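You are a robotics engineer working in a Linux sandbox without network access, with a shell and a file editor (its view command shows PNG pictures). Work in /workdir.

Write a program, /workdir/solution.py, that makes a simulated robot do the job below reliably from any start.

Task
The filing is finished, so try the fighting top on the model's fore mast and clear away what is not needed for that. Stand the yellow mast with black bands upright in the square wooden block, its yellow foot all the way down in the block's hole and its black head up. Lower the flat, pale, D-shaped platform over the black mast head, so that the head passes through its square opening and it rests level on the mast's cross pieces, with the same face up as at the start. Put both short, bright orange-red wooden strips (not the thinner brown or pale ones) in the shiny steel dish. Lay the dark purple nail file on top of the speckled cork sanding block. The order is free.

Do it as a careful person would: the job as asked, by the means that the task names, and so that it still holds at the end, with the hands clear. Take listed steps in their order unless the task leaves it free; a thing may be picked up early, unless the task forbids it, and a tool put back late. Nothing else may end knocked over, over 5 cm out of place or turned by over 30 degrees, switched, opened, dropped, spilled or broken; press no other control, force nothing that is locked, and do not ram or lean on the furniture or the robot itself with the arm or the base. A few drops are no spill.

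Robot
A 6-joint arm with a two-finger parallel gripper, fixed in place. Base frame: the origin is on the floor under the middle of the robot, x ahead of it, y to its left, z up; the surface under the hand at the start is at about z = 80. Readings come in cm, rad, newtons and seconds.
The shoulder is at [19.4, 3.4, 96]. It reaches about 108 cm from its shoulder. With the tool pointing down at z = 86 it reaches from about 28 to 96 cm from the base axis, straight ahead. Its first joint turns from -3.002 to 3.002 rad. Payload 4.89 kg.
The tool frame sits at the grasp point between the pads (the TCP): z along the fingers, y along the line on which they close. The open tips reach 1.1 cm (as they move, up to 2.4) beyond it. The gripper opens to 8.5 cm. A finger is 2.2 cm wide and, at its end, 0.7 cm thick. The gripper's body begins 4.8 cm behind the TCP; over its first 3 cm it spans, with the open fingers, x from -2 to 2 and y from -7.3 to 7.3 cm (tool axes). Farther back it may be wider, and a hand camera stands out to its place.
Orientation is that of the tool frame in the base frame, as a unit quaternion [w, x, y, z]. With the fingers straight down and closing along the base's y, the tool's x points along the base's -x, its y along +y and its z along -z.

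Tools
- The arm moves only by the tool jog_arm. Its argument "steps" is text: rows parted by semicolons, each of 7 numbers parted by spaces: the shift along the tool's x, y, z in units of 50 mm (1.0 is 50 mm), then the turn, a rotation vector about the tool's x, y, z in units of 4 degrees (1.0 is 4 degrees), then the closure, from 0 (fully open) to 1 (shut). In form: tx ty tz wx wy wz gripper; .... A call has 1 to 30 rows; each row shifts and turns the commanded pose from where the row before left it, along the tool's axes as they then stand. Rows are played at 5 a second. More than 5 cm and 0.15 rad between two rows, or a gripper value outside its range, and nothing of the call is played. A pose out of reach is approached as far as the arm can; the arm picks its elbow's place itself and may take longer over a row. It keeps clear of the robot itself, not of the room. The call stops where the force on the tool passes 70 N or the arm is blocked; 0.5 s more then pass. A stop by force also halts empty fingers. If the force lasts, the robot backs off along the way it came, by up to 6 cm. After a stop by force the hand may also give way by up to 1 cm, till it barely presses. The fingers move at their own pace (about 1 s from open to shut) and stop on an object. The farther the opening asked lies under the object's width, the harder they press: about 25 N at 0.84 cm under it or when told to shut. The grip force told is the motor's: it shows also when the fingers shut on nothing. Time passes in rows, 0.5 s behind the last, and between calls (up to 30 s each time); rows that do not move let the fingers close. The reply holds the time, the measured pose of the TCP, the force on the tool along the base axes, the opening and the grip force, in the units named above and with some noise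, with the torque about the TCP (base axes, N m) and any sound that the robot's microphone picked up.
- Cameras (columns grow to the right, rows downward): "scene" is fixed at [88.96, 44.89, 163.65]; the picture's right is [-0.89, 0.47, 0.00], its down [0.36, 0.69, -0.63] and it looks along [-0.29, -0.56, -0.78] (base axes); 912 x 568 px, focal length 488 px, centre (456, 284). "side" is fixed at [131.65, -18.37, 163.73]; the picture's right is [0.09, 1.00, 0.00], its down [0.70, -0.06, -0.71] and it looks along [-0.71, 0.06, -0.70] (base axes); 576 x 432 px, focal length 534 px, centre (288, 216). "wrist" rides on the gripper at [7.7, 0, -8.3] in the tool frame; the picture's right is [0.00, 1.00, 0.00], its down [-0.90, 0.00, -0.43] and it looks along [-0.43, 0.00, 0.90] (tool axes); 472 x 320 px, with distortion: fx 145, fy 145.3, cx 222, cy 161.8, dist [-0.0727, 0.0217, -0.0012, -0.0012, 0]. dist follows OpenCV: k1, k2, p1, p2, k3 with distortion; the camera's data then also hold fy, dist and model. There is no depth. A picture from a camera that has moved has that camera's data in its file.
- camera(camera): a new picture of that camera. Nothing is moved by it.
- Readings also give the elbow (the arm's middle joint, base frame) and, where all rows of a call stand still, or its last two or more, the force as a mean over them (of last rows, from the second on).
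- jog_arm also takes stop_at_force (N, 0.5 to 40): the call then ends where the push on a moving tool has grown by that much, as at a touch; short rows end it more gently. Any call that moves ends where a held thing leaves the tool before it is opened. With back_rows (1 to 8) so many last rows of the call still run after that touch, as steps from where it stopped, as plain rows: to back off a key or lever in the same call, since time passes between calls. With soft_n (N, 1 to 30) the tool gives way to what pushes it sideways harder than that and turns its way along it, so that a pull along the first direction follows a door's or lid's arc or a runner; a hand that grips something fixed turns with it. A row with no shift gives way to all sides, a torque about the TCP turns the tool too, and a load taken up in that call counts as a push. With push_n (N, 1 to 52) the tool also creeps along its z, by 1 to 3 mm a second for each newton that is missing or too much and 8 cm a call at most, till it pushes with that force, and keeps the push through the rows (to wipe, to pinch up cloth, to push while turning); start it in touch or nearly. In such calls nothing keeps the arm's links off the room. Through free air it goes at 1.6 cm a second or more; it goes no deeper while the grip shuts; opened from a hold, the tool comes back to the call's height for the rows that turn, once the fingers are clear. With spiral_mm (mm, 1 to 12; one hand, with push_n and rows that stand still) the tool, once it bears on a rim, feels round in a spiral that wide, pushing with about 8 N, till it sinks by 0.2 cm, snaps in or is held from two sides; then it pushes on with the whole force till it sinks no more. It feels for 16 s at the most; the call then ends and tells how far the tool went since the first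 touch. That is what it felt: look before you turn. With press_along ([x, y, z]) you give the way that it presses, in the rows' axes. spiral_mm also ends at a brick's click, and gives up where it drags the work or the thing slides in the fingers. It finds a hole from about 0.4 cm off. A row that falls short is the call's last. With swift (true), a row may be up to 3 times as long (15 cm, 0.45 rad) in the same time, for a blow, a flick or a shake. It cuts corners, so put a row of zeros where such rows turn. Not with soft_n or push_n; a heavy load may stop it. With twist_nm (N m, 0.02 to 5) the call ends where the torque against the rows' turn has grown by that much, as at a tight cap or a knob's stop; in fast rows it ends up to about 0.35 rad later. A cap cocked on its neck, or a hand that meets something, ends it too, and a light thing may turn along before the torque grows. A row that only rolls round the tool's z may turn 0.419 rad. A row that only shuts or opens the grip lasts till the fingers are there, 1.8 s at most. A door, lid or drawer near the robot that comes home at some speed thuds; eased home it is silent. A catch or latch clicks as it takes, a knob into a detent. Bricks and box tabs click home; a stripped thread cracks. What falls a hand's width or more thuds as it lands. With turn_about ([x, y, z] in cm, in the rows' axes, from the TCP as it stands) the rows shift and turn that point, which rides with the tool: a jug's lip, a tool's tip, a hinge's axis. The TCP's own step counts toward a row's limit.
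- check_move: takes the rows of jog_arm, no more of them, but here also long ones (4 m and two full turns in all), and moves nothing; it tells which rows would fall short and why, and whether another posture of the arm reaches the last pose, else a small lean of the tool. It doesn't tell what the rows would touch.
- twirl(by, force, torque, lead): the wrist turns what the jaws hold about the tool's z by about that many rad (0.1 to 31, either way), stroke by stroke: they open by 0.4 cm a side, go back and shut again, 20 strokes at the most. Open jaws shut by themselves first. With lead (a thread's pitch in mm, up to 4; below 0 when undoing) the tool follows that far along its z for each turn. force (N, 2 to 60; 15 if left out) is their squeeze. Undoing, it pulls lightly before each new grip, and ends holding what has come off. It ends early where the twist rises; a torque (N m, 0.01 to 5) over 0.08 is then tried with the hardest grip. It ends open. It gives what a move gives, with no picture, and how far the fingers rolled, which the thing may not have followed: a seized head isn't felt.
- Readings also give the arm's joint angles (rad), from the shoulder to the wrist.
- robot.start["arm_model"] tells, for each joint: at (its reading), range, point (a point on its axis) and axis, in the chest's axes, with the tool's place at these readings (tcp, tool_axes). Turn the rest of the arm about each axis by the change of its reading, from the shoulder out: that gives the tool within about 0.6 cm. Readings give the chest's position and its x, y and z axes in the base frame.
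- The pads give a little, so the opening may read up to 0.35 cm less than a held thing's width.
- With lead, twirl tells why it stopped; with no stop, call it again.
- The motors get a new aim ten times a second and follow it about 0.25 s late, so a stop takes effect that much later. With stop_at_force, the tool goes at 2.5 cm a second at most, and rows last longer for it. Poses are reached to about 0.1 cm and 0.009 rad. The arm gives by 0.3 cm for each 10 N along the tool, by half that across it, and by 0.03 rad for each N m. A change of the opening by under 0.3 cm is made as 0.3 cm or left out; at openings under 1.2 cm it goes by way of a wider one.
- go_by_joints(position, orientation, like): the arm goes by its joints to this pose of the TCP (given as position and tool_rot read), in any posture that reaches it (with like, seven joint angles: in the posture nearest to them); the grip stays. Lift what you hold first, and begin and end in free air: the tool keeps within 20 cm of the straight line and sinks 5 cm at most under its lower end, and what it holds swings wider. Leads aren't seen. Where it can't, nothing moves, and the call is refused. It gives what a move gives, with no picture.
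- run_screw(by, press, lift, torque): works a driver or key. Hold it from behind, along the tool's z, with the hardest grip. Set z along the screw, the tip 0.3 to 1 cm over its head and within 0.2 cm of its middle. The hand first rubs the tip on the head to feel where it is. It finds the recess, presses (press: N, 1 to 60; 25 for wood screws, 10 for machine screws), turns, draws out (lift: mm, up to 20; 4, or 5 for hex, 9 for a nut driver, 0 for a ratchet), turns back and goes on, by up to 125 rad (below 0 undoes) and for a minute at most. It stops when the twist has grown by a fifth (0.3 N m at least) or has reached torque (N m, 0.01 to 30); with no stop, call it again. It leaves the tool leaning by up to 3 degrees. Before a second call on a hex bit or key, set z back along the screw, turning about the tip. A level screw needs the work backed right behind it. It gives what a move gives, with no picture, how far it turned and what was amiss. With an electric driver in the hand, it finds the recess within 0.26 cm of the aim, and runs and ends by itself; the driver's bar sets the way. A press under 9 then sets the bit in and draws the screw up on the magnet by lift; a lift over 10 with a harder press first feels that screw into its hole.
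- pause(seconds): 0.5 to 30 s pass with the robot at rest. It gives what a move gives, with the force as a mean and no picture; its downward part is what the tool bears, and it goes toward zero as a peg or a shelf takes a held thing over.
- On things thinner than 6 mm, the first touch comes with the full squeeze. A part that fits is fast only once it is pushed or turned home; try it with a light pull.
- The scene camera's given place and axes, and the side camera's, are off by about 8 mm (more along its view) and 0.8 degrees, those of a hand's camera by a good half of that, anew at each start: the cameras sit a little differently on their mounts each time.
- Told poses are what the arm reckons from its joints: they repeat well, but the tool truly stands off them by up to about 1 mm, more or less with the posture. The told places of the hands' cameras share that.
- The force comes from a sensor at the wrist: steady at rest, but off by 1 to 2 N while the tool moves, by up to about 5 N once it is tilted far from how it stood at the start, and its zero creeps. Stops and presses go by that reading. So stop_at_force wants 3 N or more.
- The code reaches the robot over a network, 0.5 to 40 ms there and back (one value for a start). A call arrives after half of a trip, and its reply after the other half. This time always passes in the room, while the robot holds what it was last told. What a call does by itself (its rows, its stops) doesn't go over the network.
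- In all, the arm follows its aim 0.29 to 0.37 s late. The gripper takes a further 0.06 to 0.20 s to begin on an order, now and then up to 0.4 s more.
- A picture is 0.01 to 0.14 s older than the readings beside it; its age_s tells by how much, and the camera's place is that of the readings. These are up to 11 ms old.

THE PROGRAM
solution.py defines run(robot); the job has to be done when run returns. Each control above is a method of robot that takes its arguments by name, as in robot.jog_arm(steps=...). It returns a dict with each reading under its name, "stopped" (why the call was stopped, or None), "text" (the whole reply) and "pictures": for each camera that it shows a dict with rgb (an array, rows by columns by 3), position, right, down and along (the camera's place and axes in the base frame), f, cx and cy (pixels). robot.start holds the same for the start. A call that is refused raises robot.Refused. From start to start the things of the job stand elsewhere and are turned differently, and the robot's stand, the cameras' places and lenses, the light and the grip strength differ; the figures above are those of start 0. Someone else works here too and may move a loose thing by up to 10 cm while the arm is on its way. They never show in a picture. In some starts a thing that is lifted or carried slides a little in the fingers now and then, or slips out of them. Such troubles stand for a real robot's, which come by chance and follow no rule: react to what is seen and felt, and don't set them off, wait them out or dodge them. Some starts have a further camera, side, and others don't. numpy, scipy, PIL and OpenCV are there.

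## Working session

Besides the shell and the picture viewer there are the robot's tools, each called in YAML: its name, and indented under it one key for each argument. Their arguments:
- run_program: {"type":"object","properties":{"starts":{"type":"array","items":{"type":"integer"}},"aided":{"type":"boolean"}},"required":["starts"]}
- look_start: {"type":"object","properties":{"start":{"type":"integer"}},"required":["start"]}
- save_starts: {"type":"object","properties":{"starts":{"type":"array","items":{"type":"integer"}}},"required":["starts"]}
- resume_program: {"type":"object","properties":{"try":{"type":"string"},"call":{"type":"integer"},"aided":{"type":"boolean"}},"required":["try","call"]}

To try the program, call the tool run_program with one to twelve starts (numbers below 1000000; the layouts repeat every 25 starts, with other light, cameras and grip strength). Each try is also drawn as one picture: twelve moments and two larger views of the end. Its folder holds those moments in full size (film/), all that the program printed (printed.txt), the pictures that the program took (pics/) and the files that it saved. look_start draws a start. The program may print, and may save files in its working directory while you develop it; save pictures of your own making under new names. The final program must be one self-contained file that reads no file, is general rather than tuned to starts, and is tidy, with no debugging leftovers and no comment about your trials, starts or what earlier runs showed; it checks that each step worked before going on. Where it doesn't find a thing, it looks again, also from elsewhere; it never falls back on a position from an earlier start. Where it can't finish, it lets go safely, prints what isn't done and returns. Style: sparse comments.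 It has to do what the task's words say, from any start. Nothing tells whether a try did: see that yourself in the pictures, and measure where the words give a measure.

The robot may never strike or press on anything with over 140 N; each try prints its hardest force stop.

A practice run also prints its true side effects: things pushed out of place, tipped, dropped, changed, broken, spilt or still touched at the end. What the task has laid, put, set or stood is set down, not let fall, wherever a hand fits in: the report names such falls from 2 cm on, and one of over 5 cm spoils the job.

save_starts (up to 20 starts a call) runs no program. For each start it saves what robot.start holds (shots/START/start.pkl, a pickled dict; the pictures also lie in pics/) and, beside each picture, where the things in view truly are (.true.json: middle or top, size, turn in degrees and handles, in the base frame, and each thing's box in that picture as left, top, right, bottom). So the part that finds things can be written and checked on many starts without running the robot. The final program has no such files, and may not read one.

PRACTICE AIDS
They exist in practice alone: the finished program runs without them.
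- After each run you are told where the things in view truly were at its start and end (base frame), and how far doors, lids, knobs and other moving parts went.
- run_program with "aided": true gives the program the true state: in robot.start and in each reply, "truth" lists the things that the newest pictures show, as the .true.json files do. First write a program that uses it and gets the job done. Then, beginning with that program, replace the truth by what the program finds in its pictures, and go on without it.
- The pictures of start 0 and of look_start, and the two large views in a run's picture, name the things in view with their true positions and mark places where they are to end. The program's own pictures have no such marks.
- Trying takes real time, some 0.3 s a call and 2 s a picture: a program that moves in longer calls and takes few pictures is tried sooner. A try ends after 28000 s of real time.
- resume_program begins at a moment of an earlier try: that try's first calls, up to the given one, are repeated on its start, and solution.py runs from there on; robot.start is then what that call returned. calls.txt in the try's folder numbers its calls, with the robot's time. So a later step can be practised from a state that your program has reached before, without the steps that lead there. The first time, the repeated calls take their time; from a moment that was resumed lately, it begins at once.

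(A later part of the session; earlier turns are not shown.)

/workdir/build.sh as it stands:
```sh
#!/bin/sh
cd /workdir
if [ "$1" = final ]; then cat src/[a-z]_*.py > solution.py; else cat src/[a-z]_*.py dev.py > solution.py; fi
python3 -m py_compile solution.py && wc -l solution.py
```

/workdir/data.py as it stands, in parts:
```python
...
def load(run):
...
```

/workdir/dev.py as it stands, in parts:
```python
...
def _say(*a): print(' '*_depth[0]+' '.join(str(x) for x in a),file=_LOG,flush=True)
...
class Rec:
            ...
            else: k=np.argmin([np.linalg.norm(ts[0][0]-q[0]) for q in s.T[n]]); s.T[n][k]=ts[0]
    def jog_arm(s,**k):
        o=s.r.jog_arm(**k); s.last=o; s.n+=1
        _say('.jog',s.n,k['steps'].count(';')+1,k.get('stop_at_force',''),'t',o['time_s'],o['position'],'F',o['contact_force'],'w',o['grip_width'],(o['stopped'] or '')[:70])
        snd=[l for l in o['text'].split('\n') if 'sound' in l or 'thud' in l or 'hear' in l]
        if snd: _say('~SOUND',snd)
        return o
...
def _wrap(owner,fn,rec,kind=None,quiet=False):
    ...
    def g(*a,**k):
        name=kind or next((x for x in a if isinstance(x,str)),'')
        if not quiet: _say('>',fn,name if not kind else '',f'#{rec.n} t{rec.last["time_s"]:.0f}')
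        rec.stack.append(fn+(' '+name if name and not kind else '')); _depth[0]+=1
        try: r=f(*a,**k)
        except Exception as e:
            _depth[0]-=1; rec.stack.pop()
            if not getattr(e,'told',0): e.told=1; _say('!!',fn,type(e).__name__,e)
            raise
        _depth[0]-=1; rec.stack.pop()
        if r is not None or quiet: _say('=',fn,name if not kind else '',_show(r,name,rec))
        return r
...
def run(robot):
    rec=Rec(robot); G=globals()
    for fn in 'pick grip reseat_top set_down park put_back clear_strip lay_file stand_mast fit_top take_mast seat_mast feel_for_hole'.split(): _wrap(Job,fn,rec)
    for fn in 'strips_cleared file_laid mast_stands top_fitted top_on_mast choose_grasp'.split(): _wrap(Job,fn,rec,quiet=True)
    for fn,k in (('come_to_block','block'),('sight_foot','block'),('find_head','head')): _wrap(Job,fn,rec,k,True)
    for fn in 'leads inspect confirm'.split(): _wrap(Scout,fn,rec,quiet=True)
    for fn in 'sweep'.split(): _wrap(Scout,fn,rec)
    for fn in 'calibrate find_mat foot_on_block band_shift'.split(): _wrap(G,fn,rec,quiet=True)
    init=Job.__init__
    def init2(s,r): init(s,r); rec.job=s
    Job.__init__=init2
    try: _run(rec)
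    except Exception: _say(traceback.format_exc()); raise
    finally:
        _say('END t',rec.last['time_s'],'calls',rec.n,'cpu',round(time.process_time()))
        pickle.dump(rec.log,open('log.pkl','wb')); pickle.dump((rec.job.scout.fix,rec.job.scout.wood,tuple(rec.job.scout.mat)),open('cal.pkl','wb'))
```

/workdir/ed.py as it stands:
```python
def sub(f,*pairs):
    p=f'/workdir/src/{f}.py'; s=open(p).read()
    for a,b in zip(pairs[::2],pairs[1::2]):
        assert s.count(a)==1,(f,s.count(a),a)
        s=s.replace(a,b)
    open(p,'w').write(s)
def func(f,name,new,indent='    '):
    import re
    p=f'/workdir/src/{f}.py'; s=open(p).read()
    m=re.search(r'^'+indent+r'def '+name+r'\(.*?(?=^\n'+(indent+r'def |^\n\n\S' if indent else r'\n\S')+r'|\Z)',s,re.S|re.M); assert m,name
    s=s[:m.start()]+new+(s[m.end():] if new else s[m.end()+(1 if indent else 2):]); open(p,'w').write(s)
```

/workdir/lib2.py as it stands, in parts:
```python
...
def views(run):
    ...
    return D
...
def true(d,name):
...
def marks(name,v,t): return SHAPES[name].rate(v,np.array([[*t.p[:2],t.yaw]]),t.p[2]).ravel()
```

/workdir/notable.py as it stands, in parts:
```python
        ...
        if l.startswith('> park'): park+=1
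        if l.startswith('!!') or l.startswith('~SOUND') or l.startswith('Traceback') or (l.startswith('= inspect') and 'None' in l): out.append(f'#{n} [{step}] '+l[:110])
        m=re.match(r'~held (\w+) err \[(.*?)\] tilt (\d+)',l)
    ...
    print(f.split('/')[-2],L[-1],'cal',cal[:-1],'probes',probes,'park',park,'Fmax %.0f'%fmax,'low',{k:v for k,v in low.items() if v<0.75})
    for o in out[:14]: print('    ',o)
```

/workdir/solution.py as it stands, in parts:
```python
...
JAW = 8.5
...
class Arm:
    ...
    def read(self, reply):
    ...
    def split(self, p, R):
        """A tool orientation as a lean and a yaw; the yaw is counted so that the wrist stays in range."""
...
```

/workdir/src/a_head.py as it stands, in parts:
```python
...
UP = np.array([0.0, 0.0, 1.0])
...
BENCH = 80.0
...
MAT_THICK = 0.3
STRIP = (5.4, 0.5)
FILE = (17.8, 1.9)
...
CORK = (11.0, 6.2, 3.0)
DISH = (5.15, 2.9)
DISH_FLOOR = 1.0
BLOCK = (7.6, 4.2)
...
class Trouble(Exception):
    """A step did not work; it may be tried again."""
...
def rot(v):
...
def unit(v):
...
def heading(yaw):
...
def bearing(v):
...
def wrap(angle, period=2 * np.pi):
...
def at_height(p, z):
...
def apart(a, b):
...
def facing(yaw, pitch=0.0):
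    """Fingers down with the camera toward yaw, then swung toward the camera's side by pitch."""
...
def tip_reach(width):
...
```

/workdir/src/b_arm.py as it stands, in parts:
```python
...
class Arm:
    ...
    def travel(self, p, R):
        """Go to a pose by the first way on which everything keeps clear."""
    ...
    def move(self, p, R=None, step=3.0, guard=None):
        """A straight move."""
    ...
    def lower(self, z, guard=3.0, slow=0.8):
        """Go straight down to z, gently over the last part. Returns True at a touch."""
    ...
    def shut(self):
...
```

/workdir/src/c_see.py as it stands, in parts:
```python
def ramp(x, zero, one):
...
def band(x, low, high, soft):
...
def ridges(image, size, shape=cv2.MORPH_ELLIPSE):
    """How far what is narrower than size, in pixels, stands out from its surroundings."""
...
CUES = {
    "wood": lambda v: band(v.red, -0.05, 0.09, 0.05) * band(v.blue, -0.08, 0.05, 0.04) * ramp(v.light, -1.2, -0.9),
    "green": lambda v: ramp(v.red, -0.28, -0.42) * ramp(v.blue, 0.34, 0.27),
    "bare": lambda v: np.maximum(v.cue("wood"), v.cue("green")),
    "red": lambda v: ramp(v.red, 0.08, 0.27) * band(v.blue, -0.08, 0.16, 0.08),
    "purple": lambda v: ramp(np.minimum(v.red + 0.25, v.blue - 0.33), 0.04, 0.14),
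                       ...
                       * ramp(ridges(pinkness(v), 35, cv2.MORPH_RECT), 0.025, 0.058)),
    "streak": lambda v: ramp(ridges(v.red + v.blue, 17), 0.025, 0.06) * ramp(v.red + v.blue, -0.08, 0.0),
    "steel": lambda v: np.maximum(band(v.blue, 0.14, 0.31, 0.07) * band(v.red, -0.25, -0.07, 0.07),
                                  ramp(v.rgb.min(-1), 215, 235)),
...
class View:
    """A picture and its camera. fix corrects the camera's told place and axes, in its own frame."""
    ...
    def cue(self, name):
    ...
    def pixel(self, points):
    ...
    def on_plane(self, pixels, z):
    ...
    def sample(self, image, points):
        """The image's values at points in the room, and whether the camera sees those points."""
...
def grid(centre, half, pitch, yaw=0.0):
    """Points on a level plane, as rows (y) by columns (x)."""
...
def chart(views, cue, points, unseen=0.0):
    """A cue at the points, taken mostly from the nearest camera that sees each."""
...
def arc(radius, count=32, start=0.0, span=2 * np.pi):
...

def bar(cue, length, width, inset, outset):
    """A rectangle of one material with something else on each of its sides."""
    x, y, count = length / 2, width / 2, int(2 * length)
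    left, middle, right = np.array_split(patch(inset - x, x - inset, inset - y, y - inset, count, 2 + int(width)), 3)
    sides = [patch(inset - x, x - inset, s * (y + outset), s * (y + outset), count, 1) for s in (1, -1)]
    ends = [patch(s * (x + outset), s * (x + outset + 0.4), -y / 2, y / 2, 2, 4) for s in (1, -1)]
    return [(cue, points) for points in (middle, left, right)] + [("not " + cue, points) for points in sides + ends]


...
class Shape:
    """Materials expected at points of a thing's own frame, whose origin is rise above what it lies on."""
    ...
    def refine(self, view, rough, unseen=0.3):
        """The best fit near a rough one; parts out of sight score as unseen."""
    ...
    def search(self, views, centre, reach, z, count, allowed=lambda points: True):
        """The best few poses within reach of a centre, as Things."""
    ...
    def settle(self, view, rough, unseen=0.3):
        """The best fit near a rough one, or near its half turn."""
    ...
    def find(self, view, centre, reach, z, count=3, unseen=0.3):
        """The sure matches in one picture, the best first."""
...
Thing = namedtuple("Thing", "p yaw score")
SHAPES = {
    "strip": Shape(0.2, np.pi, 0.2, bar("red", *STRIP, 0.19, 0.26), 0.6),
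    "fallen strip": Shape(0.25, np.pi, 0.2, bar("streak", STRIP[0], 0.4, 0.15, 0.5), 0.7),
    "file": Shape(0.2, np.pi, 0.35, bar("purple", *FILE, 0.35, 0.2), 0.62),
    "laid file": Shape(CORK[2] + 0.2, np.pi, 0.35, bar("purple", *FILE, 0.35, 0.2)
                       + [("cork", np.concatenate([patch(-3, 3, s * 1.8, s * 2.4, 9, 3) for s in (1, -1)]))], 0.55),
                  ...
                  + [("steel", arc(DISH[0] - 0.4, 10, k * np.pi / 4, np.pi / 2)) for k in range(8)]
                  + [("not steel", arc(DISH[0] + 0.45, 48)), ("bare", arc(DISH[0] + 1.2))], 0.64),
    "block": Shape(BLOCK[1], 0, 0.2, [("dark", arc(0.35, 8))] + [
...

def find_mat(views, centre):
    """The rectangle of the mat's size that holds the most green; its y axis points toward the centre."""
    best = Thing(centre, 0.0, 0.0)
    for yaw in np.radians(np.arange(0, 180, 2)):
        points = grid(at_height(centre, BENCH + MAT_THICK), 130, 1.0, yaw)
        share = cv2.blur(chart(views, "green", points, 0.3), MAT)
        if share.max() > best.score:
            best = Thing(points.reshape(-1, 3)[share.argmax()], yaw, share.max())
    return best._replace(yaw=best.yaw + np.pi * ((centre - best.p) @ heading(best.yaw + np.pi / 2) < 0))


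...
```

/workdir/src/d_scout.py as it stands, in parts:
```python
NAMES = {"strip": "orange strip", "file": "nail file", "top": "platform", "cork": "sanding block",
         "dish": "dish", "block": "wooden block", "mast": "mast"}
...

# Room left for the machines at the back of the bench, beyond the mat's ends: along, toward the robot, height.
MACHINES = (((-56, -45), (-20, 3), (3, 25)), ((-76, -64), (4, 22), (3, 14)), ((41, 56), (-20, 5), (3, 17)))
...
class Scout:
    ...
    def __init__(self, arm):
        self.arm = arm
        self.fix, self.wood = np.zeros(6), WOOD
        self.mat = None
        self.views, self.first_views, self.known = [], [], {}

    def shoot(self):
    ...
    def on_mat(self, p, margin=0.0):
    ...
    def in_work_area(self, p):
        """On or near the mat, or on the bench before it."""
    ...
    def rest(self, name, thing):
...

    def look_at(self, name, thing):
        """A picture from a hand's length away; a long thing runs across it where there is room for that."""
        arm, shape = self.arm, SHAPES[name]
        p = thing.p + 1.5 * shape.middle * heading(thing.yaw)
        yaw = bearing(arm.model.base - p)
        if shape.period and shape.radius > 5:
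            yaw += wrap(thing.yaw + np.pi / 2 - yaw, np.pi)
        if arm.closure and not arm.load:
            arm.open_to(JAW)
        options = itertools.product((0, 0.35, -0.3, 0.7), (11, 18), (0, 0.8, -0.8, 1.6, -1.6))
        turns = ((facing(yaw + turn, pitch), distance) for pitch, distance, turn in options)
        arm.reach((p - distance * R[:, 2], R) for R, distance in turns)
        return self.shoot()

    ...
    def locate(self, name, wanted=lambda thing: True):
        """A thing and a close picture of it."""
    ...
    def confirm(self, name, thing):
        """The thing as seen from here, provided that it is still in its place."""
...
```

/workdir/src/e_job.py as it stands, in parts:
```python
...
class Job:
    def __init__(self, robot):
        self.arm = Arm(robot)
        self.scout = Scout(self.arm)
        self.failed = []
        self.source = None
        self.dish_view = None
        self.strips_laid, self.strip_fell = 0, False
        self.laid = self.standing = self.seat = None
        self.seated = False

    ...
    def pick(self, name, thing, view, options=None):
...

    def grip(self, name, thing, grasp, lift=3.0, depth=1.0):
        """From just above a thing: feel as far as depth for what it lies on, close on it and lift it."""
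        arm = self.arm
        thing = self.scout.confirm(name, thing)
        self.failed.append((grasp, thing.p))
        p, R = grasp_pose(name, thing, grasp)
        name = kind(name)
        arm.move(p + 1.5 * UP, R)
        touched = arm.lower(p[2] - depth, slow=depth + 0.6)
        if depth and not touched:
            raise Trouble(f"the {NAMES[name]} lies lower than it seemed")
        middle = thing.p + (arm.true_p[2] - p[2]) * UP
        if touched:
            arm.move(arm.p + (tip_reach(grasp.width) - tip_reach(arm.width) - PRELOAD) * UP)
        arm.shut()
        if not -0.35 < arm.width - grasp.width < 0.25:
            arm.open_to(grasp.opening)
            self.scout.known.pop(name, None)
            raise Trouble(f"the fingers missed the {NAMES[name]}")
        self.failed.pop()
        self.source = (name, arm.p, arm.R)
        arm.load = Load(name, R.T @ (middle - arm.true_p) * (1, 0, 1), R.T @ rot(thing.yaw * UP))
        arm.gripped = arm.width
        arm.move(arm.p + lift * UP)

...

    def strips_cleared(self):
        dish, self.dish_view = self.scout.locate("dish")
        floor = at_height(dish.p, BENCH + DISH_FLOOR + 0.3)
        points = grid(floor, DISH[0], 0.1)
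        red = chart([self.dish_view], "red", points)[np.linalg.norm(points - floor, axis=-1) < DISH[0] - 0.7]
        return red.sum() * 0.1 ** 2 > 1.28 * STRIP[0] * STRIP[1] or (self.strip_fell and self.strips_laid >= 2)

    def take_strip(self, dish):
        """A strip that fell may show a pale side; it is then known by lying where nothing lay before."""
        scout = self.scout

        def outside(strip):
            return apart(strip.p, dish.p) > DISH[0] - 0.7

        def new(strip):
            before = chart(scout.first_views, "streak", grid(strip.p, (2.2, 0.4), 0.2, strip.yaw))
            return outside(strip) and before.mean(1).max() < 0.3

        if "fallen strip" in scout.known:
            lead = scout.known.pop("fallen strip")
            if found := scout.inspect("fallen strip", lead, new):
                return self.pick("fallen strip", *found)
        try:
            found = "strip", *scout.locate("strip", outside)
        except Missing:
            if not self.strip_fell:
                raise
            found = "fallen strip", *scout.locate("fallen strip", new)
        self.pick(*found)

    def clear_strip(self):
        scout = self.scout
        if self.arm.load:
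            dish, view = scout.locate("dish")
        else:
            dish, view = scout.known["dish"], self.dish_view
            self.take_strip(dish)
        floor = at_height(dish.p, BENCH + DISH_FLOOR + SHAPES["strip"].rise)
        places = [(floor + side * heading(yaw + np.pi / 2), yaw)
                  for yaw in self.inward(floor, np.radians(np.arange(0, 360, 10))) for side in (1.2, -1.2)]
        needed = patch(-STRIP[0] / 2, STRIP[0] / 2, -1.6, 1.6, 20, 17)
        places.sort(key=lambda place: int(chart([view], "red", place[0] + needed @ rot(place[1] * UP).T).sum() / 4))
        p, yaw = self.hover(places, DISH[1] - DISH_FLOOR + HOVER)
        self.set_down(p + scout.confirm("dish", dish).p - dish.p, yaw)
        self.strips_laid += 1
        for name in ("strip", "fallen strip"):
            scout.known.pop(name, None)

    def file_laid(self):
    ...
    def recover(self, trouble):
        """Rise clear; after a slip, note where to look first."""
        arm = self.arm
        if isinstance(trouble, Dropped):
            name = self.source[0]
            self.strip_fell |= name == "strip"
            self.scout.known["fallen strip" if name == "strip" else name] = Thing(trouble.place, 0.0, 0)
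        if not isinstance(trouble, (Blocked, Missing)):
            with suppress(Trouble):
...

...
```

View /workdir/v/a.png

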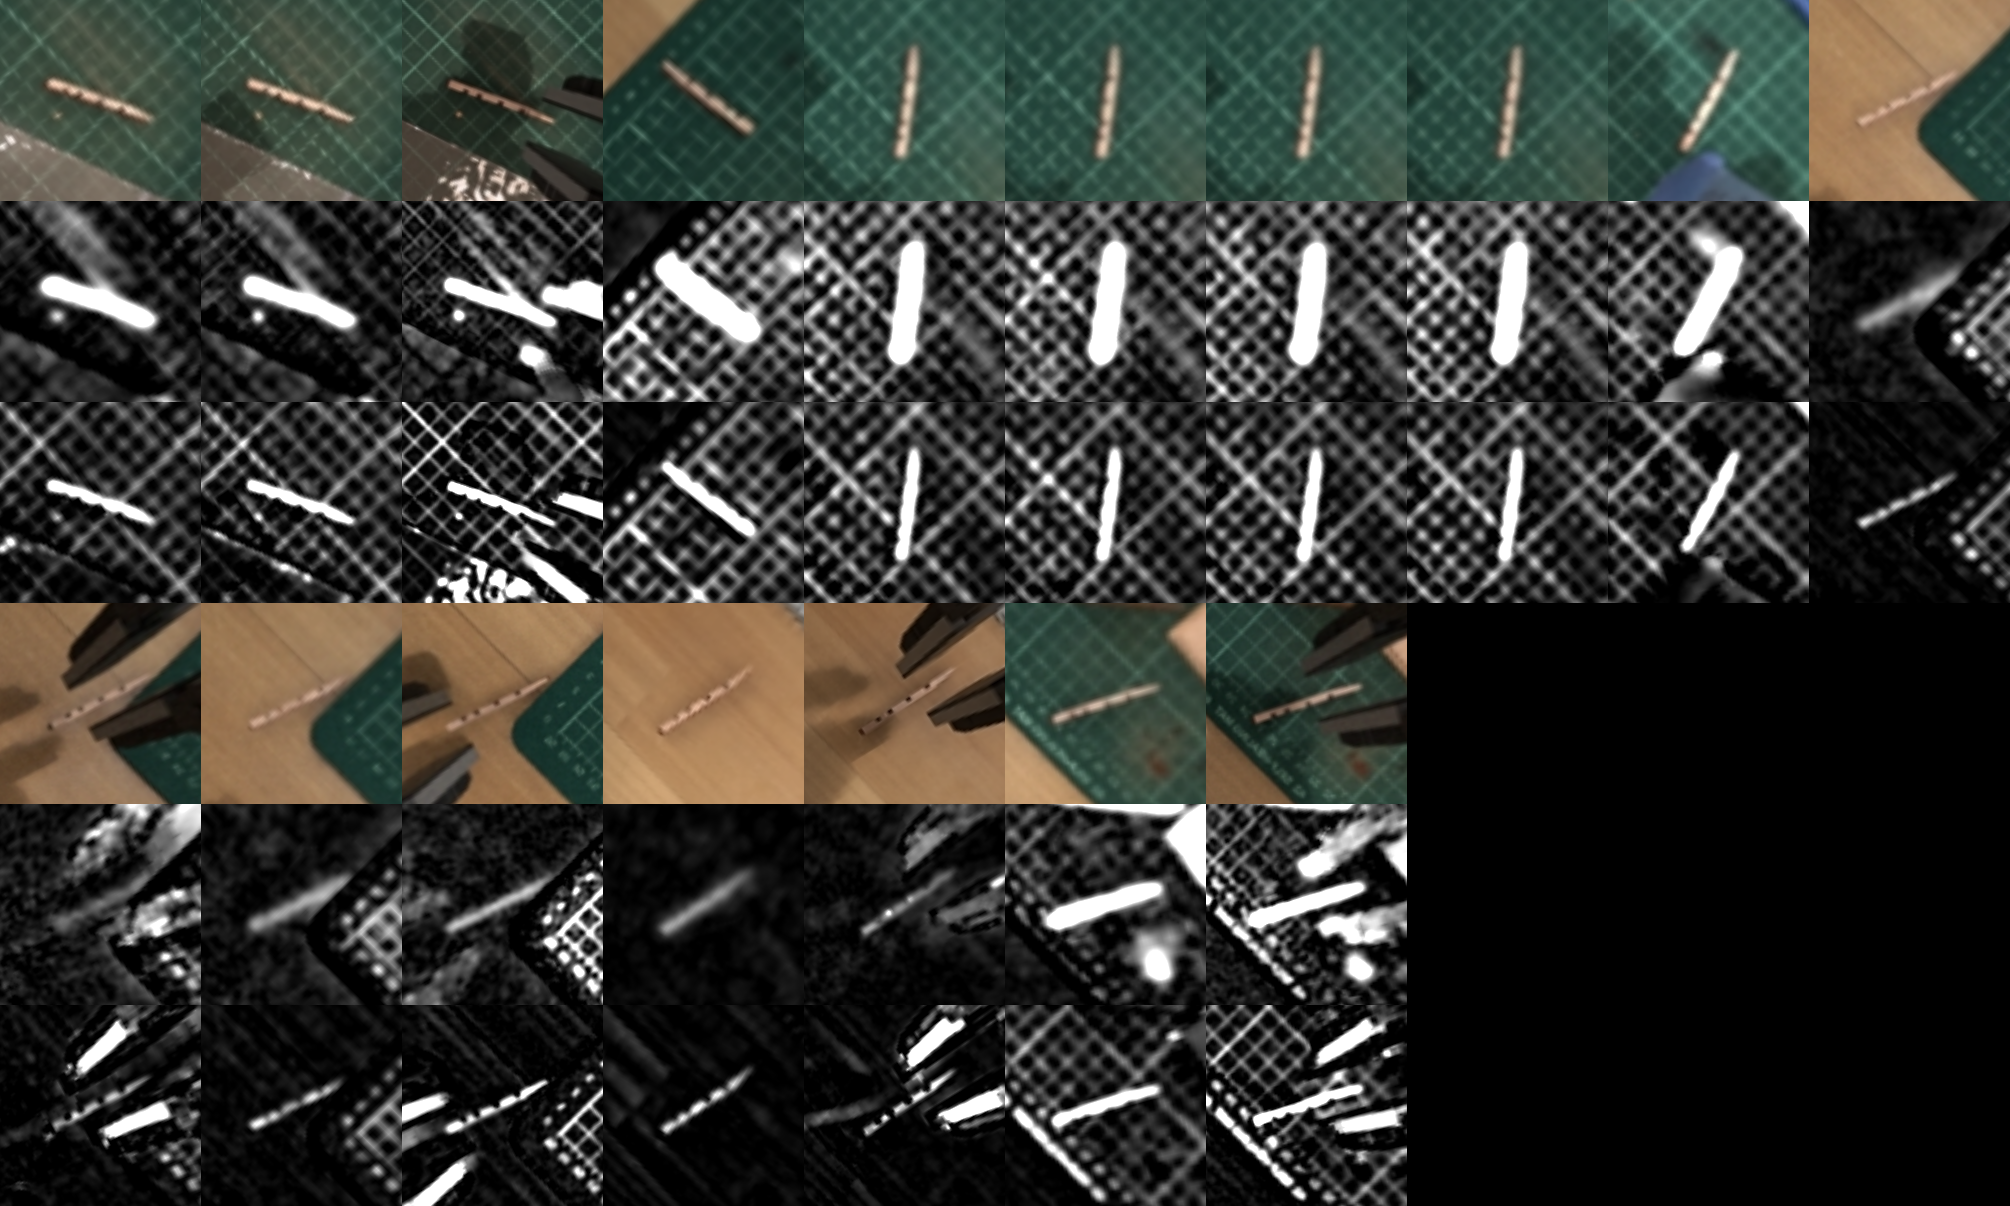

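```bash
cd /workdir && cat > t41.py <<'E'
from lib2 import *
import multiprocessing as mp
cv2.setNumThreads(1)
C={'old':CUES['streak'],
 'b':lambda v: ramp(ridges(v.light+v.blue,9),0.05,0.14)*ramp(v.red+v.blue,-0.1,-0.02),
 'bc':lambda v: ramp(ridges(v.light+v.blue,9),0.04,0.12)*ramp(v.red+v.blue,-0.1,-0.02)*ramp(ridges(v.red+v.blue,17),0.015,0.04),
 'bc2':lambda v: ramp(ridges(v.light+v.blue,9),0.06,0.16)*ramp(v.red+v.blue,-0.1,-0.02)*ramp(ridges(v.red+v.blue,17),0.01,0.035),
 }
CUES.update(C)
S={k:Shape(0.25,np.pi,0.2,bar(k,STRIP[0]-0.2,0.3,0.12,0.45),0.6) for k in C}
P=pickle.load(open('pale.pkl','rb')); R=pickle.load(open('dish.pkl','rb'))
def pos(a):
    run,i,tag,s,pic,hand,(fix,wood)=a; v=View(pic,fix,wood,hand)
    out=[]
    for k in C:
        fs=[f for f in (S[k].settle(v,r) for r in S[k].search([v],s[0],4,s[0][2]+0.15,3)) if apart(f.p,s[0])<1 and abs(wrap(f.yaw-s[1],np.pi))<0.15]
        out.append(max([f.score for f in fs]+[0]))
    return run,i,tag[-20:],np.array(out)
def neg(a):
    run,i,ins,dish,pic,hand,(fix,wood)=a; v=View(pic,fix,wood,hand); floor=at_height(dish[0],81.4)
    out=[]
    for k in C:
        for reach,lo in((3.6,0),(13,6.5)):
            fs=[f for f in (S[k].settle(v,r) for r in S[k].search([v],floor,reach,floor[2] if not lo else 80.3,4,lambda p:np.linalg.norm(p-floor,axis=-1)>lo)) if all(apart(f.p,s[0])>0.9 for s in ins if s[2]==90 or k=='old')]
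            out.append(max([f.score for f in fs]+[0]))
    return run,i,np.array(out)
with mp.Pool(2) as Q:
    for r in Q.map(pos,P): print(*r)
    N=Q.map(neg,R)
A=np.array([n[2] for n in N])
for j in range(A.shape[1]):
    o=np.argsort(-A[:,j])[:4]; print(list(C)[j//2],'in' if j%2==0 else 'out',[(N[k][0][:3]+N[k][0][9:],N[k][1],round(float(A[k,j]),2)) for k in o])
E
python3 -W ignore t41.py
```

```text
011_start2 32 inspect fallen strip [0.97 0.96 0.95 0.97]
011_start2 33 inspect fallen strip [0.95 0.96 0.96 0.96]
011_start2 34 confirm fallen strip [0.97 0.97 0.97 0.97]
011_start2 36 cleared/inspect dish [0.8  0.82 0.92 0.91]
011_start2 62 cleared/inspect dish [0.75 0.83 0.95 0.89]
011_start2 83 cleared/inspect dish [0.69 0.85 0.96 0.94]
011_start3 20 _strip/inspect strip [0.97 0.97 0.97 0.97]
011_start5 72 _strip/inspect strip [0.97 0.97 0.97 0.97]
011_start5 74 _strip/inspect strip [0.95 0.96 0.96 0.96]
011_start5 81 _strip/inspect strip [0.92 0.95 0.95 0.95]
011_start5 91 _strip/inspect strip [0.95 0.97 0.97 0.97]
011_start6 21 _strip/inspect strip [0.95 0.96 0.96 0.96]
011_start9 21 inspect fallen strip [0.66 0.95 0.96 0.93]
011_start9 22 confirm fallen strip [0.85 0.87 0.91 0.86]
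011_start9 24 inspect fallen strip [0.74 0.78 0.83 0.72]
011_start9 25 confirm fallen strip [0.93 0.96 0.95 0.97]
011_start9 73 cleared/inspect dish [0.7  0.71 0.77 0.68]
011_start9 74 inspect fallen strip [0.63 0.79 0.8  0.77]
011_start9 89 cleared/inspect dish [0.51 0.78 0.85 0.82]
011_start9 125 cleared/inspect dish [0.   0.75 0.78 0.74]
014_start10 21 inspect fallen strip [0.91 0.86 0.9  0.83]
014_start10 22 confirm fallen strip [0.94 0.86 0.9  0.88]
014_start10 24 cleared/inspect dish [0.73 0.79 0.89 0.93]
014_start10 46 cleared/inspect dish [0.71 0.75 0.77 0.67]
014_start9 17 inspect fallen strip [0.94 0.95 0.95 0.95]
014_start9 18 confirm fallen strip [0.97 0.97 0.97 0.97]
014_start9 20 cleared/inspect dish [0.61 0.87 0.9  0.88]
014_start9 60 cleared/inspect dish [0.73 0.62 0.72 0.55]
015_start12 12 cleared/inspect dish [0.83 0.86 0.96 0.95]
015_start12 13 inspect fallen strip [0.86 0.87 0.94 0.92]
015_start12 17 cleared/inspect dish [0.   0.87 0.88 0.9 ]
015_start12 18 cleared/inspect dish [0.   0.88 0.92 0.95]
old in [('01410', 12, 0.58), ('01533', 40, 0.57), ('01514', 12, 0.56), ('0150', 8, 0.56)]
old out [('0150', 12, 0.64), ('0151', 12, 0.6), ('0151', 36, 0.58), ('0119', 89, 0.57)]
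b in [('0150', 37, 0.81), ('01533', 40, 0.81), ('0145', 17, 0.81), ('0142', 22, 0.79)]
b out [('01533', 17, 0.83), ('0113', 60, 0.79), ('0142', 22, 0.79), ('0118', 8, 0.78)]
bc in [('0150', 8, 0.63), ('0149', 8, 0.56), ('01513', 8, 0.52), ('01514', 8, 0.5)]
bc out [('01514', 38, 0.74), ('01514', 12, 0.73), ('0151', 17, 0.69), ('01533', 12, 0.69)]
bc2 in [('0149', 8, 0.7), ('0119', 8, 0.7), ('0150', 8, 0.7), ('01513', 12, 0.56)]
bc2 out [('01533', 40, 0.77), ('0119', 73, 0.75), ('01514', 12, 0.75), ('0151', 17, 0.74)]
```

```bash
cd /workdir && cat > t42.py <<'E'
from lib2 import *
D=views('015_start27')
for i in (27,29):
    v=D[i]['v']; t=Thing(np.array([80.08,-21.21,80.5]),np.radians(158),1)
    f=SHAPES['file'].refine(v,t,0.9); print(f,marks('file',v,f),marks('file',v,t))
for run,i in(('015_start12',17),('015_start12',18),('015_start13',184),('015_start1',36),('015_start7',18),('014_start2',44),('014_start4',17)):
    d=views(run)[i]; v=d['v']; f=SHAPES['dish'].refine(v,true(d,'dish')); print(run,i,marks('dish',v,f))
E
python3 -W ignore t42.py; grep -h "confirm cork" runs/01[45]*/dbg.txt | cut -c1-100
```

```text
Thing(p=array([ 79.97, -21.32,  80.5 ]), yaw=np.float64(2.7534149451452388), score=np.float32(0.03563845)) [0.98 0.97 0.97 0.83 0.98 0.98 0.02] [0.98 0.84 0.98 0.49 0.98 0.87 0.14]
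Thing(p=array([ 79.92, -21.32,  80.5 ]), yaw=np.float64(2.745004399133636), score=np.float32(0.034615383)) [0.98 0.98 0.98 0.88 0.98 0.98 0.02] [0.97 0.82 0.98 0.52 0.98 0.89 0.13]
015_start12 17 [0.81 0.98 0.83 0.6  0.7  0.93 0.98 0.98 0.98 0.98 0.97]
015_start12 18 [0.82 0.98 0.88 0.69 0.75 0.94 0.98 0.98 0.98 0.98 0.97]
015_start13 184 [0.83 0.94 0.98 0.98 0.98 0.98 0.83 0.7  0.81 0.87 0.87]
015_start1 36 [0.83 0.98 0.98 0.98 0.98 0.71 0.71 0.98 0.98 0.97 0.97]
015_start7 18 [0.75 0.98 0.98 0.98 0.98 0.82 0.82 0.98 0.98 0.97 0.94]
014_start2 44 [0.81 0.98 0.98 0.98 0.98 0.98 0.76 0.75 0.97 0.98 0.91]
014_start4 17 [0.81 0.78 0.97 0.98 0.98 0.98 0.97 0.95 0.77 0.92 0.81]
 = confirm cork [93.11 21.29 83.  ] 76.2 s0.90 ERR [-0.2  -0.06] -0.8
 = confirm cork [82.52  6.17 83.  ] 159.0 s0.77 ERR [0.16 0.09] -3.0
 = confirm cork [82.6  11.83 83.  ] 20.3 s0.84 ERR [ 0.1  -0.01] 0.3
 = confirm cork [83.   10.47 83.  ] 46.3 s0.92 ERR [-0.02 -0.02] -0.7
 = confirm cork [80.86 20.06 83.  ] 38.9 s0.73 ERR [ 0.16 -0.05] -2.1
 = confirm cork [76.1  15.73 83.  ] 70.2 s0.85 ERR [-0.1   0.07] -0.8
 = confirm cork [80.21 19.88 83.  ] 173.5 s0.92 ERR [ 0.1  -0.07] 0.5
 = confirm cork [85.8  23.11 83.  ] 176.3 s0.92 ERR [ 0.1 -0. ] 0.3
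 = confirm cork [86.79 16.33 83.  ] 34.2 s0.74 ERR [ 0.23 -0.  ] 1.2
 = confirm cork [80.68  8.52 83.  ] 117.9 s0.60 ERR [ 0.07 -0.12] 2.9
 = confirm cork [89.52 23.76 83.  ] 20.2 s0.82 ERR [ 0.1  -0.08] 0.2
 = confirm cork [90.05 12.84 83.  ] 160.3 s0.63 ERR [-0.41 -0.19] 0.3
 = confirm cork [71.62 11.55 83.  ] 71.7 s0.69 ERR [-0.11 -0.16] 5.7
 = confirm cork [78.09  8.5  83.  ] -0.3 s0.83 ERR [0.29 0.  ] -1.3
 = confirm cork [80.38 19.68 83.  ] 172.5 s0.83 ERR [-0.09  0.11] -0.5
 = confirm cork [85.87 23.11 83.  ] 177.2 s0.84 ERR [ 0.03 -0.01] 1.2
 = confirm cork [74.67 13.38 83.  ] 20.8 s0.67 ERR [ 0.25 -0.12] 3.8
```

```bash
cd /workdir && cp -r src src_bak6 && cat > t43.py <<'E'
from lib2 import *
R=pickle.load(open('dish.pkl','rb'))
def counts(v,dish):
    floor=at_height(dish.p,BENCH+DISH_FLOOR+0.3); points=grid(floor,DISH[0],0.1)
    ins=np.linalg.norm(points-floor,axis=-1)<4.1
    red=chart([v],'red',points)*ins
    r=v.sample(v.red,points)[0]; L=v.sample(v.light+v.red,points)[0]
    rgb=np.dstack([v.sample(v.rgb[...,c],points)[0] for c in range(3)])
    ex=rgb[...,0]-rgb[...,1]*np.exp(v.wood[0]-0.12)
    peak=np.percentile(ex[ins],99)
    half=((ex>peak/2)&ins&(red>0.05)).sum()*0.01/2.7
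    return red.sum()*0.01/2.7, half, (np.clip(ex/peak,0,None)*ins*(cv2.dilate(np.uint8(red>0.5),np.ones((5,5)))>0)).sum()*0.01/2.7
out={}
for run,i,ins,dish,pic,hand,(fix,wood) in R:
    v=View(pic,fix,wood,hand); n=sum(s[2]!=90 for s in ins)
    out.setdefault(n,[]).append(counts(v,Thing(*dish)))
for n in (0,1,2): print(n,'\n',np.percentile(out[n],[0,5,50,95,100],axis=0).T)
for run,i,ins,dish,pic,hand,(fix,wood) in R:
    if (run,i) in (('015_start12',17),('015_start13',184),('015_start1',36),('014_start2',44)):
        v=View(pic,fix,wood,hand); pts=dish[0]+arc(4.75,40); s=v.sample(v.cue('steel'),pts)[0]; k=s<0.5
        print(run,np.c_[v.sample(v.red,pts)[0],v.sample(v.blue,pts)[0],v.sample(v.light,pts)[0]][k].T)
E
python3 -W ignore t43.py
```

```text
0 
 [[0. 0. 0. 0. 0.]
 [0. 0. 0. 0. 0.]
 [0. 0. 0. 0. 0.]]
1 
 [[0.68 0.74 0.99 1.18 1.23]
 [1.07 1.11 1.18 1.28 1.33]
 [1.12 1.13 1.21 1.3  1.36]]
2 
 [[1.5  1.53 1.93 2.06 2.08]
 [1.79 2.07 2.32 2.45 2.46]
 [1.8  2.11 2.34 2.44 2.46]]
014_start2 [[-0.01 -0.03]
 [ 0.17  0.19]
 [-0.89 -0.86]]
015_start1 [[-0.01 -0.   -0.03]
 [ 0.17  0.16  0.16]
 [-0.8  -0.85 -0.83]]
015_start12 [[-0.03 -0.03 -0.02  0.02 -0.03]
 [ 0.19  0.17  0.16  0.15  0.18]
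 [-0.78 -0.88 -0.8  -0.82 -0.7 ]]
015_start13 [[-0.03 -0.02]
 [ 0.18  0.16]
 [-0.59 -0.68]]
```

```bash
cd /workdir && cat > e7.py <<'E'
from ed import *
sub('c_see',
'''    "streak": lambda v: ramp(ridges(v.red + v.blue, 17), 0.025, 0.06) * ramp(v.red + v.blue, -0.08, 0.0),
''','''    "sliver": lambda v: (ramp(ridges(v.light + v.blue, 9), 0.04, 0.12) * ramp(ridges(v.red + v.blue, 17), 0.015, 0.04)
                         * ramp(v.red + v.blue, -0.1, -0.02)),
    "strip": lambda v: np.maximum(v.cue("red"), v.cue("sliver")),
''',
'band(v.red, -0.25, -0.07, 0.07)','band(v.red, -0.25, -0.02, 0.07)',
'''def bar(cue, length, width, inset, outset):
    """A rectangle of one material with something else on each of its sides."""''',
'''def bar(cue, length, width, inset, outset, sharp_ends=True):
    """A rectangle of one material with something else on each of its sides."""''',
'''    return [(cue, points) for points in (middle, left, right)]''',
'''    ends = ends if sharp_ends else [np.concatenate(sides + ends)]
    return [(cue, points) for points in (middle, left, right)]''',
'''    "fallen strip": Shape(0.25, np.pi, 0.2, bar("streak", STRIP[0], 0.4, 0.15, 0.5), 0.7),
    "file": Shape(0.2, np.pi, 0.35, bar("purple", *FILE, 0.35, 0.2), 0.62),
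''','''    "fallen strip": Shape(0.25, np.pi, 0.2, bar("strip", STRIP[0] - 0.2, 0.3, 0.12, 0.45), 0.66),
    "pale strip": Shape(0.25, np.pi, 0.2, bar("sliver", STRIP[0] - 0.2, 0.3, 0.12, 0.45), 0.69),
    "file": Shape(0.2, np.pi, 0.35, bar("purple", *FILE, 0.35, 0.2), 0.62),
    "fallen file": Shape(0.2, np.pi, 0.35, bar("purple", *FILE, 0.4, 0.35, False), 0.62),
''',
'''def find_mat(views, centre):''','''def count_strips(view, dish):
    """How many strips lie in the dish: by their red area, and one by one where they show a pale side."""
    floor = at_height(dish.p, BENCH + DISH_FLOOR + 0.3)
    points = grid(floor, DISH[0], 0.1)
    points = points[np.linalg.norm(points - floor, axis=-1) < DISH[0] - 1.05]
    redness = view.rgb[..., 0] - np.exp(view.wood[0] - 0.12) * view.rgb[..., 1]
    redness = view.sample(redness * (view.cue("red") > 0.05), points)[0]
    area = (redness > max(np.percentile(redness, 99) / 2, 5)).sum() * 0.1 ** 2 / (STRIP[0] * STRIP[1])
    return int(area > 0.5) + int(area > 1.6) + len(SHAPES["pale strip"].find(view, floor, 3.4, floor[2]))


def find_mat(views, centre):''')
E
python3 e7.py && cat > t44.py <<'E'
from lib2 import *
R=pickle.load(open('dish.pkl','rb')); bad=0
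for run,i,ins,dish,pic,hand,(fix,wood) in R:
    v=View(pic,fix,wood,hand); n=count_strips(v,Thing(*dish))
    if n!=len(ins): print(run,i,n,[s[2] for s in ins])
print(len(R))
E
python3 -W ignore t44.py; python3 -W ignore t31.py dish 014 015; python3 -W ignore t17.py dish 014 015 | tail -22
```

```text
115
dish n 105 true low: [('0144', 12, 0.79), ('01513', 8, 0.8), ('0144', 17, 0.8), ('0146', 34, 0.8), ('0144', 8, 0.8), ('01513', 277, 0.8), ('0146', 53, 0.81), ('01513', 72, 0.81)]
   junk: [('01513', 179, 0.56, [61.0, -34.0]), ('0145', 9, 0.55, [74.0, -36.0]), ('01512', 114, 0.54, [71.0, -35.0]), ('01534', 12, 0.53, [35.0, -48.0]), ('01534', 8, 0.53, [35.0, -48.0]), ('01513', 178, 0.52, [63.0, -34.0]), ('01410', 21, 0.52, [39.0, -52.0])]
014_start10 dish 0:0.96/0.39
014_start2 dish 0:0.92/0.37
014_start3 dish 0:0.90/0.50
014_start4 dish 0:0.86/0.38
014_start5 dish 0:0.61/0.39
014_start6 dish 0:0.91/0.45
014_start8 dish 0:0.96/0.40
014_start9 dish 0:0.90/0.40
015_start0 dish 0:0.80/0.35
015_start1 dish 0:0.78/0.30
015_start11 dish 0:0.92/0.39
015_start12 dish 0:0.94/0.33
015_start13 dish 0:0.89/0.40
015_start14 dish 0:0.93/0.39
015_start27 dish 0:0.96/0.35
015_start33 dish 0:0.95/0.43
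015_start34 dish 0:0.91/0.36
015_start7 dish 0:0.89/0.33
```

```bash
cd /workdir && cat > e8.py <<'E'
from ed import *
sub('c_see',
'''    "file": Shape(0.2, np.pi, 0.35, bar("purple", *FILE, 0.35, 0.2), 0.62),
    "fallen file": Shape(0.2, np.pi, 0.35, bar("purple", *FILE, 0.4, 0.35, False), 0.62),
''','''    "file": Shape(0.2, np.pi, 0.35, bar("purple", *FILE, 0.3, 0.25, False), 0.62),
''','''[("not steel", arc(DISH[0] + 0.45, 48)), ("bare", arc(DISH[0] + 1.2))], 0.64)''','''[("not steel", arc(DISH[0] + 0.45, 48)), ("bare", arc(DISH[0] + 1.2))], 0.66)''')
E
python3 -W ignore t31.py file 014 015;  python3 e8.py; python3 -W ignore t31.py file 014 015; python3 -W ignore t17.py file 014 015 | tail -22; cat > t45.py <<'E'
from lib2 import *
import os
E=[]
for run in sorted(os.listdir('runs')):
    if run[:3] not in('014','015') or run=='015_start27': continue
    for d in views(run):
        if d['tag'].endswith('inspect file') or d['tag'].endswith('confirm file'):
            t=true(d,'file')
            if apart(t.p,d['p'])>7: continue
            f=SHAPES['file'].refine(d['v'],t._replace(p=t.p+0.5*heading(t.yaw+0.3)),0.9 if 'confirm' in d['tag'] else 0.3)
            E.append([*((f.p-t.p)@rot(t.yaw*UP))[:2],f.score,'confirm' in d['tag']])
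E=np.array(E)
for c in (0,1): print(np.percentile(E[E[:,3]==c][:,:3],[0,50,100],axis=0).T)
E
python3 -W ignore t45.py
```

```text
file n 42 true low: [('01511', 25, 0.8), ('01527', 28, 0.82), ('01527', 38, 0.82), ('01527', 66, 0.83), ('01527', 32, 0.83), ('01527', 77, 0.83), ('01527', 36, 0.83), ('01527', 62, 0.84)]
   junk: [('0151', 14, 0.3, [92.0, -29.0]), ('0151', 14, 0.3, [91.0, -29.0]), ('01514', 14, 0.3, [86.0, -31.0]), ('01514', 14, 0.3, [86.0, -31.0]), ('01527', 26, 0.3, [93.0, -18.0]), ('01410', 26, 0.3, [95.0, -25.0]), ('01512', 109, 0.29, [92.0, -28.0])]
file n 42 true low: [('01511', 25, 0.68), ('0157', 20, 0.89), ('01513', 163, 0.9), ('0145', 19, 0.91), ('01511', 22, 0.91), ('0146', 36, 0.91), ('01512', 109, 0.91), ('0144', 19, 0.91)]
   junk: [('0151', 14, 0.3, [91.0, -29.0]), ('01514', 14, 0.3, [85.0, -32.0]), ('01514', 14, 0.3, [86.0, -31.0]), ('01527', 26, 0.3, [93.0, -18.0]), ('01527', 26, 0.3, [92.0, -18.0]), ('01512', 109, 0.29, [92.0, -27.0]), ('01410', 26, 0.28, [85.0, -8.0])]
014_start10 file 0:0.92/0.30
014_start2 file 0:0.94/0.30
014_start3 file 0:0.92/0.30
014_start4 file 0:0.92/0.30
014_start5 file 0:0.92/0.30
014_start6 file 0:0.92/0.30
014_start8 file 0:0.93/0.30
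014_start9 file 0:0.92/0.30
015_start0 file 0:0.93/0.30
015_start1 file 0:0.92/0.30
015_start11 file 0:0.92/0.30
015_start12 file 0:0.96/0.30
015_start13 file 0:0.93/0.30
015_start14 file 0:0.93/0.30
015_start27 file 0:0.94/0.30
015_start33 file 0:0.95/0.30
015_start34 file 0:0.94/0.30
015_start7 file 0:0.92/0.30
[[-0.12 -0.02  0.54]
 [-0.17 -0.02  0.21]
 [ 0.56  0.91  0.92]]
[[-0.36 -0.21  0.65]
 [-0.17 -0.04  0.2 ]
 [ 0.86  0.99  0.99]]
```

```bash
cd /workdir && cat > e9.py <<'E'
from ed import *
sub('c_see','''*FILE, 0.3, 0.25, False), 0.62),''','''*FILE, 0.3, 0.25, False), 0.5),''',
'''bar("purple", *FILE, 0.35, 0.2)
''','''bar("purple", *FILE, 0.3, 0.25, False)
''')
sub('d_scout',
'''# Room left for the machines''','''# Heights at which a fallen thing is looked for, as it may have landed on something.
PERCHES = (0, 0.8, 1.6, 2.3, CORK[2], BLOCK[1])

# Room left for the machines''',
'''        self.views, self.first_views, self.known = [], [], {}
''','''        self.views, self.first_views = [], []
        self.known, self.fallen = {}, set()
''',
'''    def look_at(self, name, thing):
        """A picture from a hand's length away; a long thing runs across it where there is room for that."""
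        arm, shape = self.arm, SHAPES[name]
        p = thing.p + 1.5 * shape.middle * heading(thing.yaw)
        yaw = bearing(arm.model.base - p)
''','''    def look_at(self, name, thing, side=0.0):
        """A picture from a hand's length away; a long thing runs across it where there is room for that."""
        arm, shape = self.arm, SHAPES[name]
        p = thing.p + 1.5 * shape.middle * heading(thing.yaw)
        yaw = bearing(arm.model.base - p) + side
''')
func('d_scout','surface','')
func('d_scout','rest','''    def rest(self, name, thing, perch=0.0):
        """The thing as it would lie on the bench or the mat, or so much higher."""
        return thing._replace(p=at_height(thing.p, BENCH + MAT_THICK * self.on_mat(thing.p) + perch + SHAPES[name].rise))
''')
func('d_scout','inspect','''    def sight(self, name, view, lead, wanted):
        """The best match near a lead, also one that shows only in part; None if there is none."""
        shape, fits = SHAPES[name], []
        for perch in PERCHES if name in self.fallen else PERCHES[:1]:
            for glimpse in shape.find(view, lead.p, 14, self.rest(name, lead, perch).p[2], 4, shape.enough + 0.05):
                fit = shape.refine(view, self.rest(name, glimpse, perch))
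                if wanted(fit) and self.in_work_area(fit.p):
                    fits.append((fit.score - 0.01 * apart(fit.p, lead.p) - 0.02 * perch, fit))
            if any(fit.score > 0.88 for _, fit in fits):
                break
        return max(fits, key=lambda pair: pair[0])[1] if fits else None

    def inspect(self, name, lead, wanted):
        """Look closely near a lead, and again where it shows off-centre or in part. Returns the thing and its picture."""
        lead = self.rest(name, lead)
        for _ in range(3):
            view = self.look_at(name, lead)
            lead, last = self.sight(name, view, lead, wanted), lead
            if not lead:
                break
            if lead.score > SHAPES[name].enough and apart(lead.p, last.p) < 4:
                self.known[name] = lead
                return lead, view
        return None

    def find_fallen_strip(self, place, dish):
        """Look at a place from all sides. A strip may show a pale side; it is known by lying where nothing lay before."""
        def wanted(strip):
            at_rim = view.on_plane(view.pixel(strip.p), dish.p[2])
            before = chart(self.first_views, "strip", grid(strip.p, (2.2, 0.4), 0.2, strip.yaw))
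            return apart(at_rim, dish.p) > DISH[0] + 0.1 and (before.mean(1).max() < 0.35 or is_red(strip))

        def is_red(strip):
            return SHAPES["strip"].refine(view, strip).score > SHAPES["strip"].enough

        name, lead = "fallen strip", self.rest("strip", Thing(place, 0.0, 0))
        for side in (0, 2.1, -2.1):
            with suppress(Blocked):
                view = self.look_at(name, lead, side)
                strip = self.sight(name, view, lead, wanted)
                if strip and strip.score > SHAPES[name].enough:
                    return strip, view
        return None
''')
sub('e_job',
'''        self.strips_laid, self.strip_fell = 0, False
''','''        self.slips, self.dish_drawn = [], False
''',
'''    def grip(self, name, thing, grasp, lift=3.0, depth=1.0):''','''    def grip(self, name, thing, grasp, lift=3.0, depth=1.3):''',
'''        if depth and not touched:
            raise Trouble(f"the {NAMES[name]} lies lower than it seemed")
        middle = thing.p + (arm.true_p[2] - p[2]) * UP
        if touched:
''','''        middle = at_height(thing.p, max(thing.p[2] + arm.true_p[2] - p[2], thing.p[2] - 0.3))
        if touched:
''')
func('e_job','strips_cleared','''    def strips_cleared(self):
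        dish, self.dish_view = self.scout.locate("dish")
        return count_strips(self.dish_view, dish) >= 2
''')
func('e_job','take_strip','''    def draw_dish_aside(self, dish, strip):
        """With the shut fingers inside it, draw the dish far enough for them to fit round a strip at its wall."""
        arm = self.arm
        away = unit(at_height(dish.p - strip.p, 0))
        inside = at_height(dish.p, BENCH + DISH_FLOOR + 1.0 + tip_reach(0))
        arm.shut()
        arm.travel(inside + 3 * UP, facing(bearing(arm.model.base - dish.p)))
        self.scout.confirm("dish", dish)
        self.dish_drawn = True
        arm.lower(inside[2])
        arm.move(arm.p + away * (3.4 + min(3.3, DISH[0] + 2.9 - apart(dish.p, strip.p))), step=0.4)
        arm.move(arm.p - away + 4 * UP)

    def take_strip(self, dish):
        """Take a strip that slipped, else any that is outside the dish."""
        scout = self.scout
        for number, place in enumerate(self.slips):
            if found := scout.find_fallen_strip(place, dish):
                self.slips[number] = found[0].p
                if apart(found[0].p, dish.p) < DISH[0] + 2.2 and not self.dish_drawn:
                    return self.draw_dish_aside(dish, found[0])
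                self.pick("fallen strip", *found)
                del self.slips[number]
                return None
        return self.pick("strip", *scout.locate("strip", lambda strip: apart(strip.p, dish.p) > DISH[0] - 0.7))
''')
sub('e_job','''            self.take_strip(dish)
        floor''','''            self.take_strip(dish)
        if not self.arm.load:
            return
        floor''',
'''chart([view], "red", place[0]''','''chart([view], "strip", place[0]''',
'''        self.strips_laid += 1
        for name in ("strip", "fallen strip"):
            scout.known.pop(name, None)
''','''        scout.known.pop("strip", None)
''',
'''            self.strip_fell |= name == "strip"
            self.scout.known["fallen strip" if name == "strip" else name] = Thing(trouble.place, 0.0, 0)
''','''            self.scout.known[name] = Thing(trouble.place, 0.0, 0)
            self.scout.fallen.add("fallen strip" if name == "strip" else name)
            if name == "strip":
                self.slips.insert(0, trouble.place)
''')
E
python3 e9.py && ./build.sh && grep -n "surface\|strip_fell\|strips_laid\|streak" src/*.py
```

```text
1570 solution.py
```

```bash
cd /workdir && python3 - <<'E'
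s=open('dev.py').read()
s=s.replace('''    def jog_arm(s,**k):
        o=s.r.jog_arm(**k); s.last=o; s.n+=1
''','''    def chaos(s,k):
        a=s.job.arm
        if not hasattr(s,'plan'):
            g=np.random.default_rng(int(np.asarray(s.start['pictures']['wrist']['rgb'],int).sum())+SEED)
            s.plan={n:[int(g.integers(lo,hi)) for _ in range(c)] for n,(c,lo,hi) in CHAOS.items()}; s.rows=0; _say('PLAN',s.plan)
        if not a.load: s.rows=0; return None
        n=a.load.name.replace('upright','mast'); rows=k['steps'].split(';')
        if not s.plan.get(n) or 'stop_at_force' in k: return None
        j=max(0,s.plan[n][0]-s.rows); s.rows+=len(rows)
        if j>=len(rows) or j>24: return None
        s.plan[n].pop(0); c=max(0,1-(a.width+1.6)/JAW)
        rows=rows[:j]+[' '.join(r.split()[:6])+f' {c}' for r in rows[j:j+3]]+[f'0 0 0 0 0 0 {c}']*2
        s.r.jog_arm(steps=';'.join(rows)); o=s.r.jog_arm(steps='0 0 0 0 0 0 1;0 0 0 0 0 0 1'); s.n+=1
        _say('~FORCED',n,o['position'])
        if o['grip_width']<0.55*a.gripped: o['stopped']='the held thing left the tool'
        else: o['stopped']='forced'
        return o
    def jog_arm(s,**k):
        o=(CHAOS and s.chaos(k)) or s.r.jog_arm(**k); s.last=o; s.n+=1
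''')
s=s.replace("for fn in 'leads inspect confirm'.split()","for fn in 'leads inspect confirm find_fallen_strip'.split()")
s=s.replace("'pick grip reseat_top","'draw_dish_aside pick grip reseat_top").replace("'calibrate find_mat","'count_strips calibrate find_mat")
s=s.replace("name=kind or next((x for x in a if isinstance(x,str)),'')","name=kind or next((x for x in a if isinstance(x,str)),'strip' if 'fallen' in fn else '')")
open('dev.py','w').write(s)
open('build.sh','w').write('''#!/bin/sh
cd /workdir
if [ "$1" = final ]; then cat src/[a-z]_*.py > solution.py; else (cat src/[a-z]_*.py; echo; echo "CHAOS=${1:-None}; SEED=${2:-0}"; cat dev.py) > solution.py; fi
python3 -m py_compile solution.py && wc -l solution.py
''')
s=open('notable.py').read()
s=s.replace("l.startswith('~SOUND') or","l.startswith('~FORCED') or l.startswith('> draw') or l.startswith('> reseat') or l.startswith('> park') or l.startswith('> put_back') or l.startswith('~MOVED') and 'Dropped' in ''.join(out[-2:]) or")
s=s.replace("out[:14]","out[:int(__import__('os').environ.get('N',22))]")
open('notable.py','w').write(s)
E
./build.sh "dict(strip=(2,5,19),file=(1,4,22),mast=(1,3,50),top=(1,3,45))"
```

```text
1589 solution.py
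```

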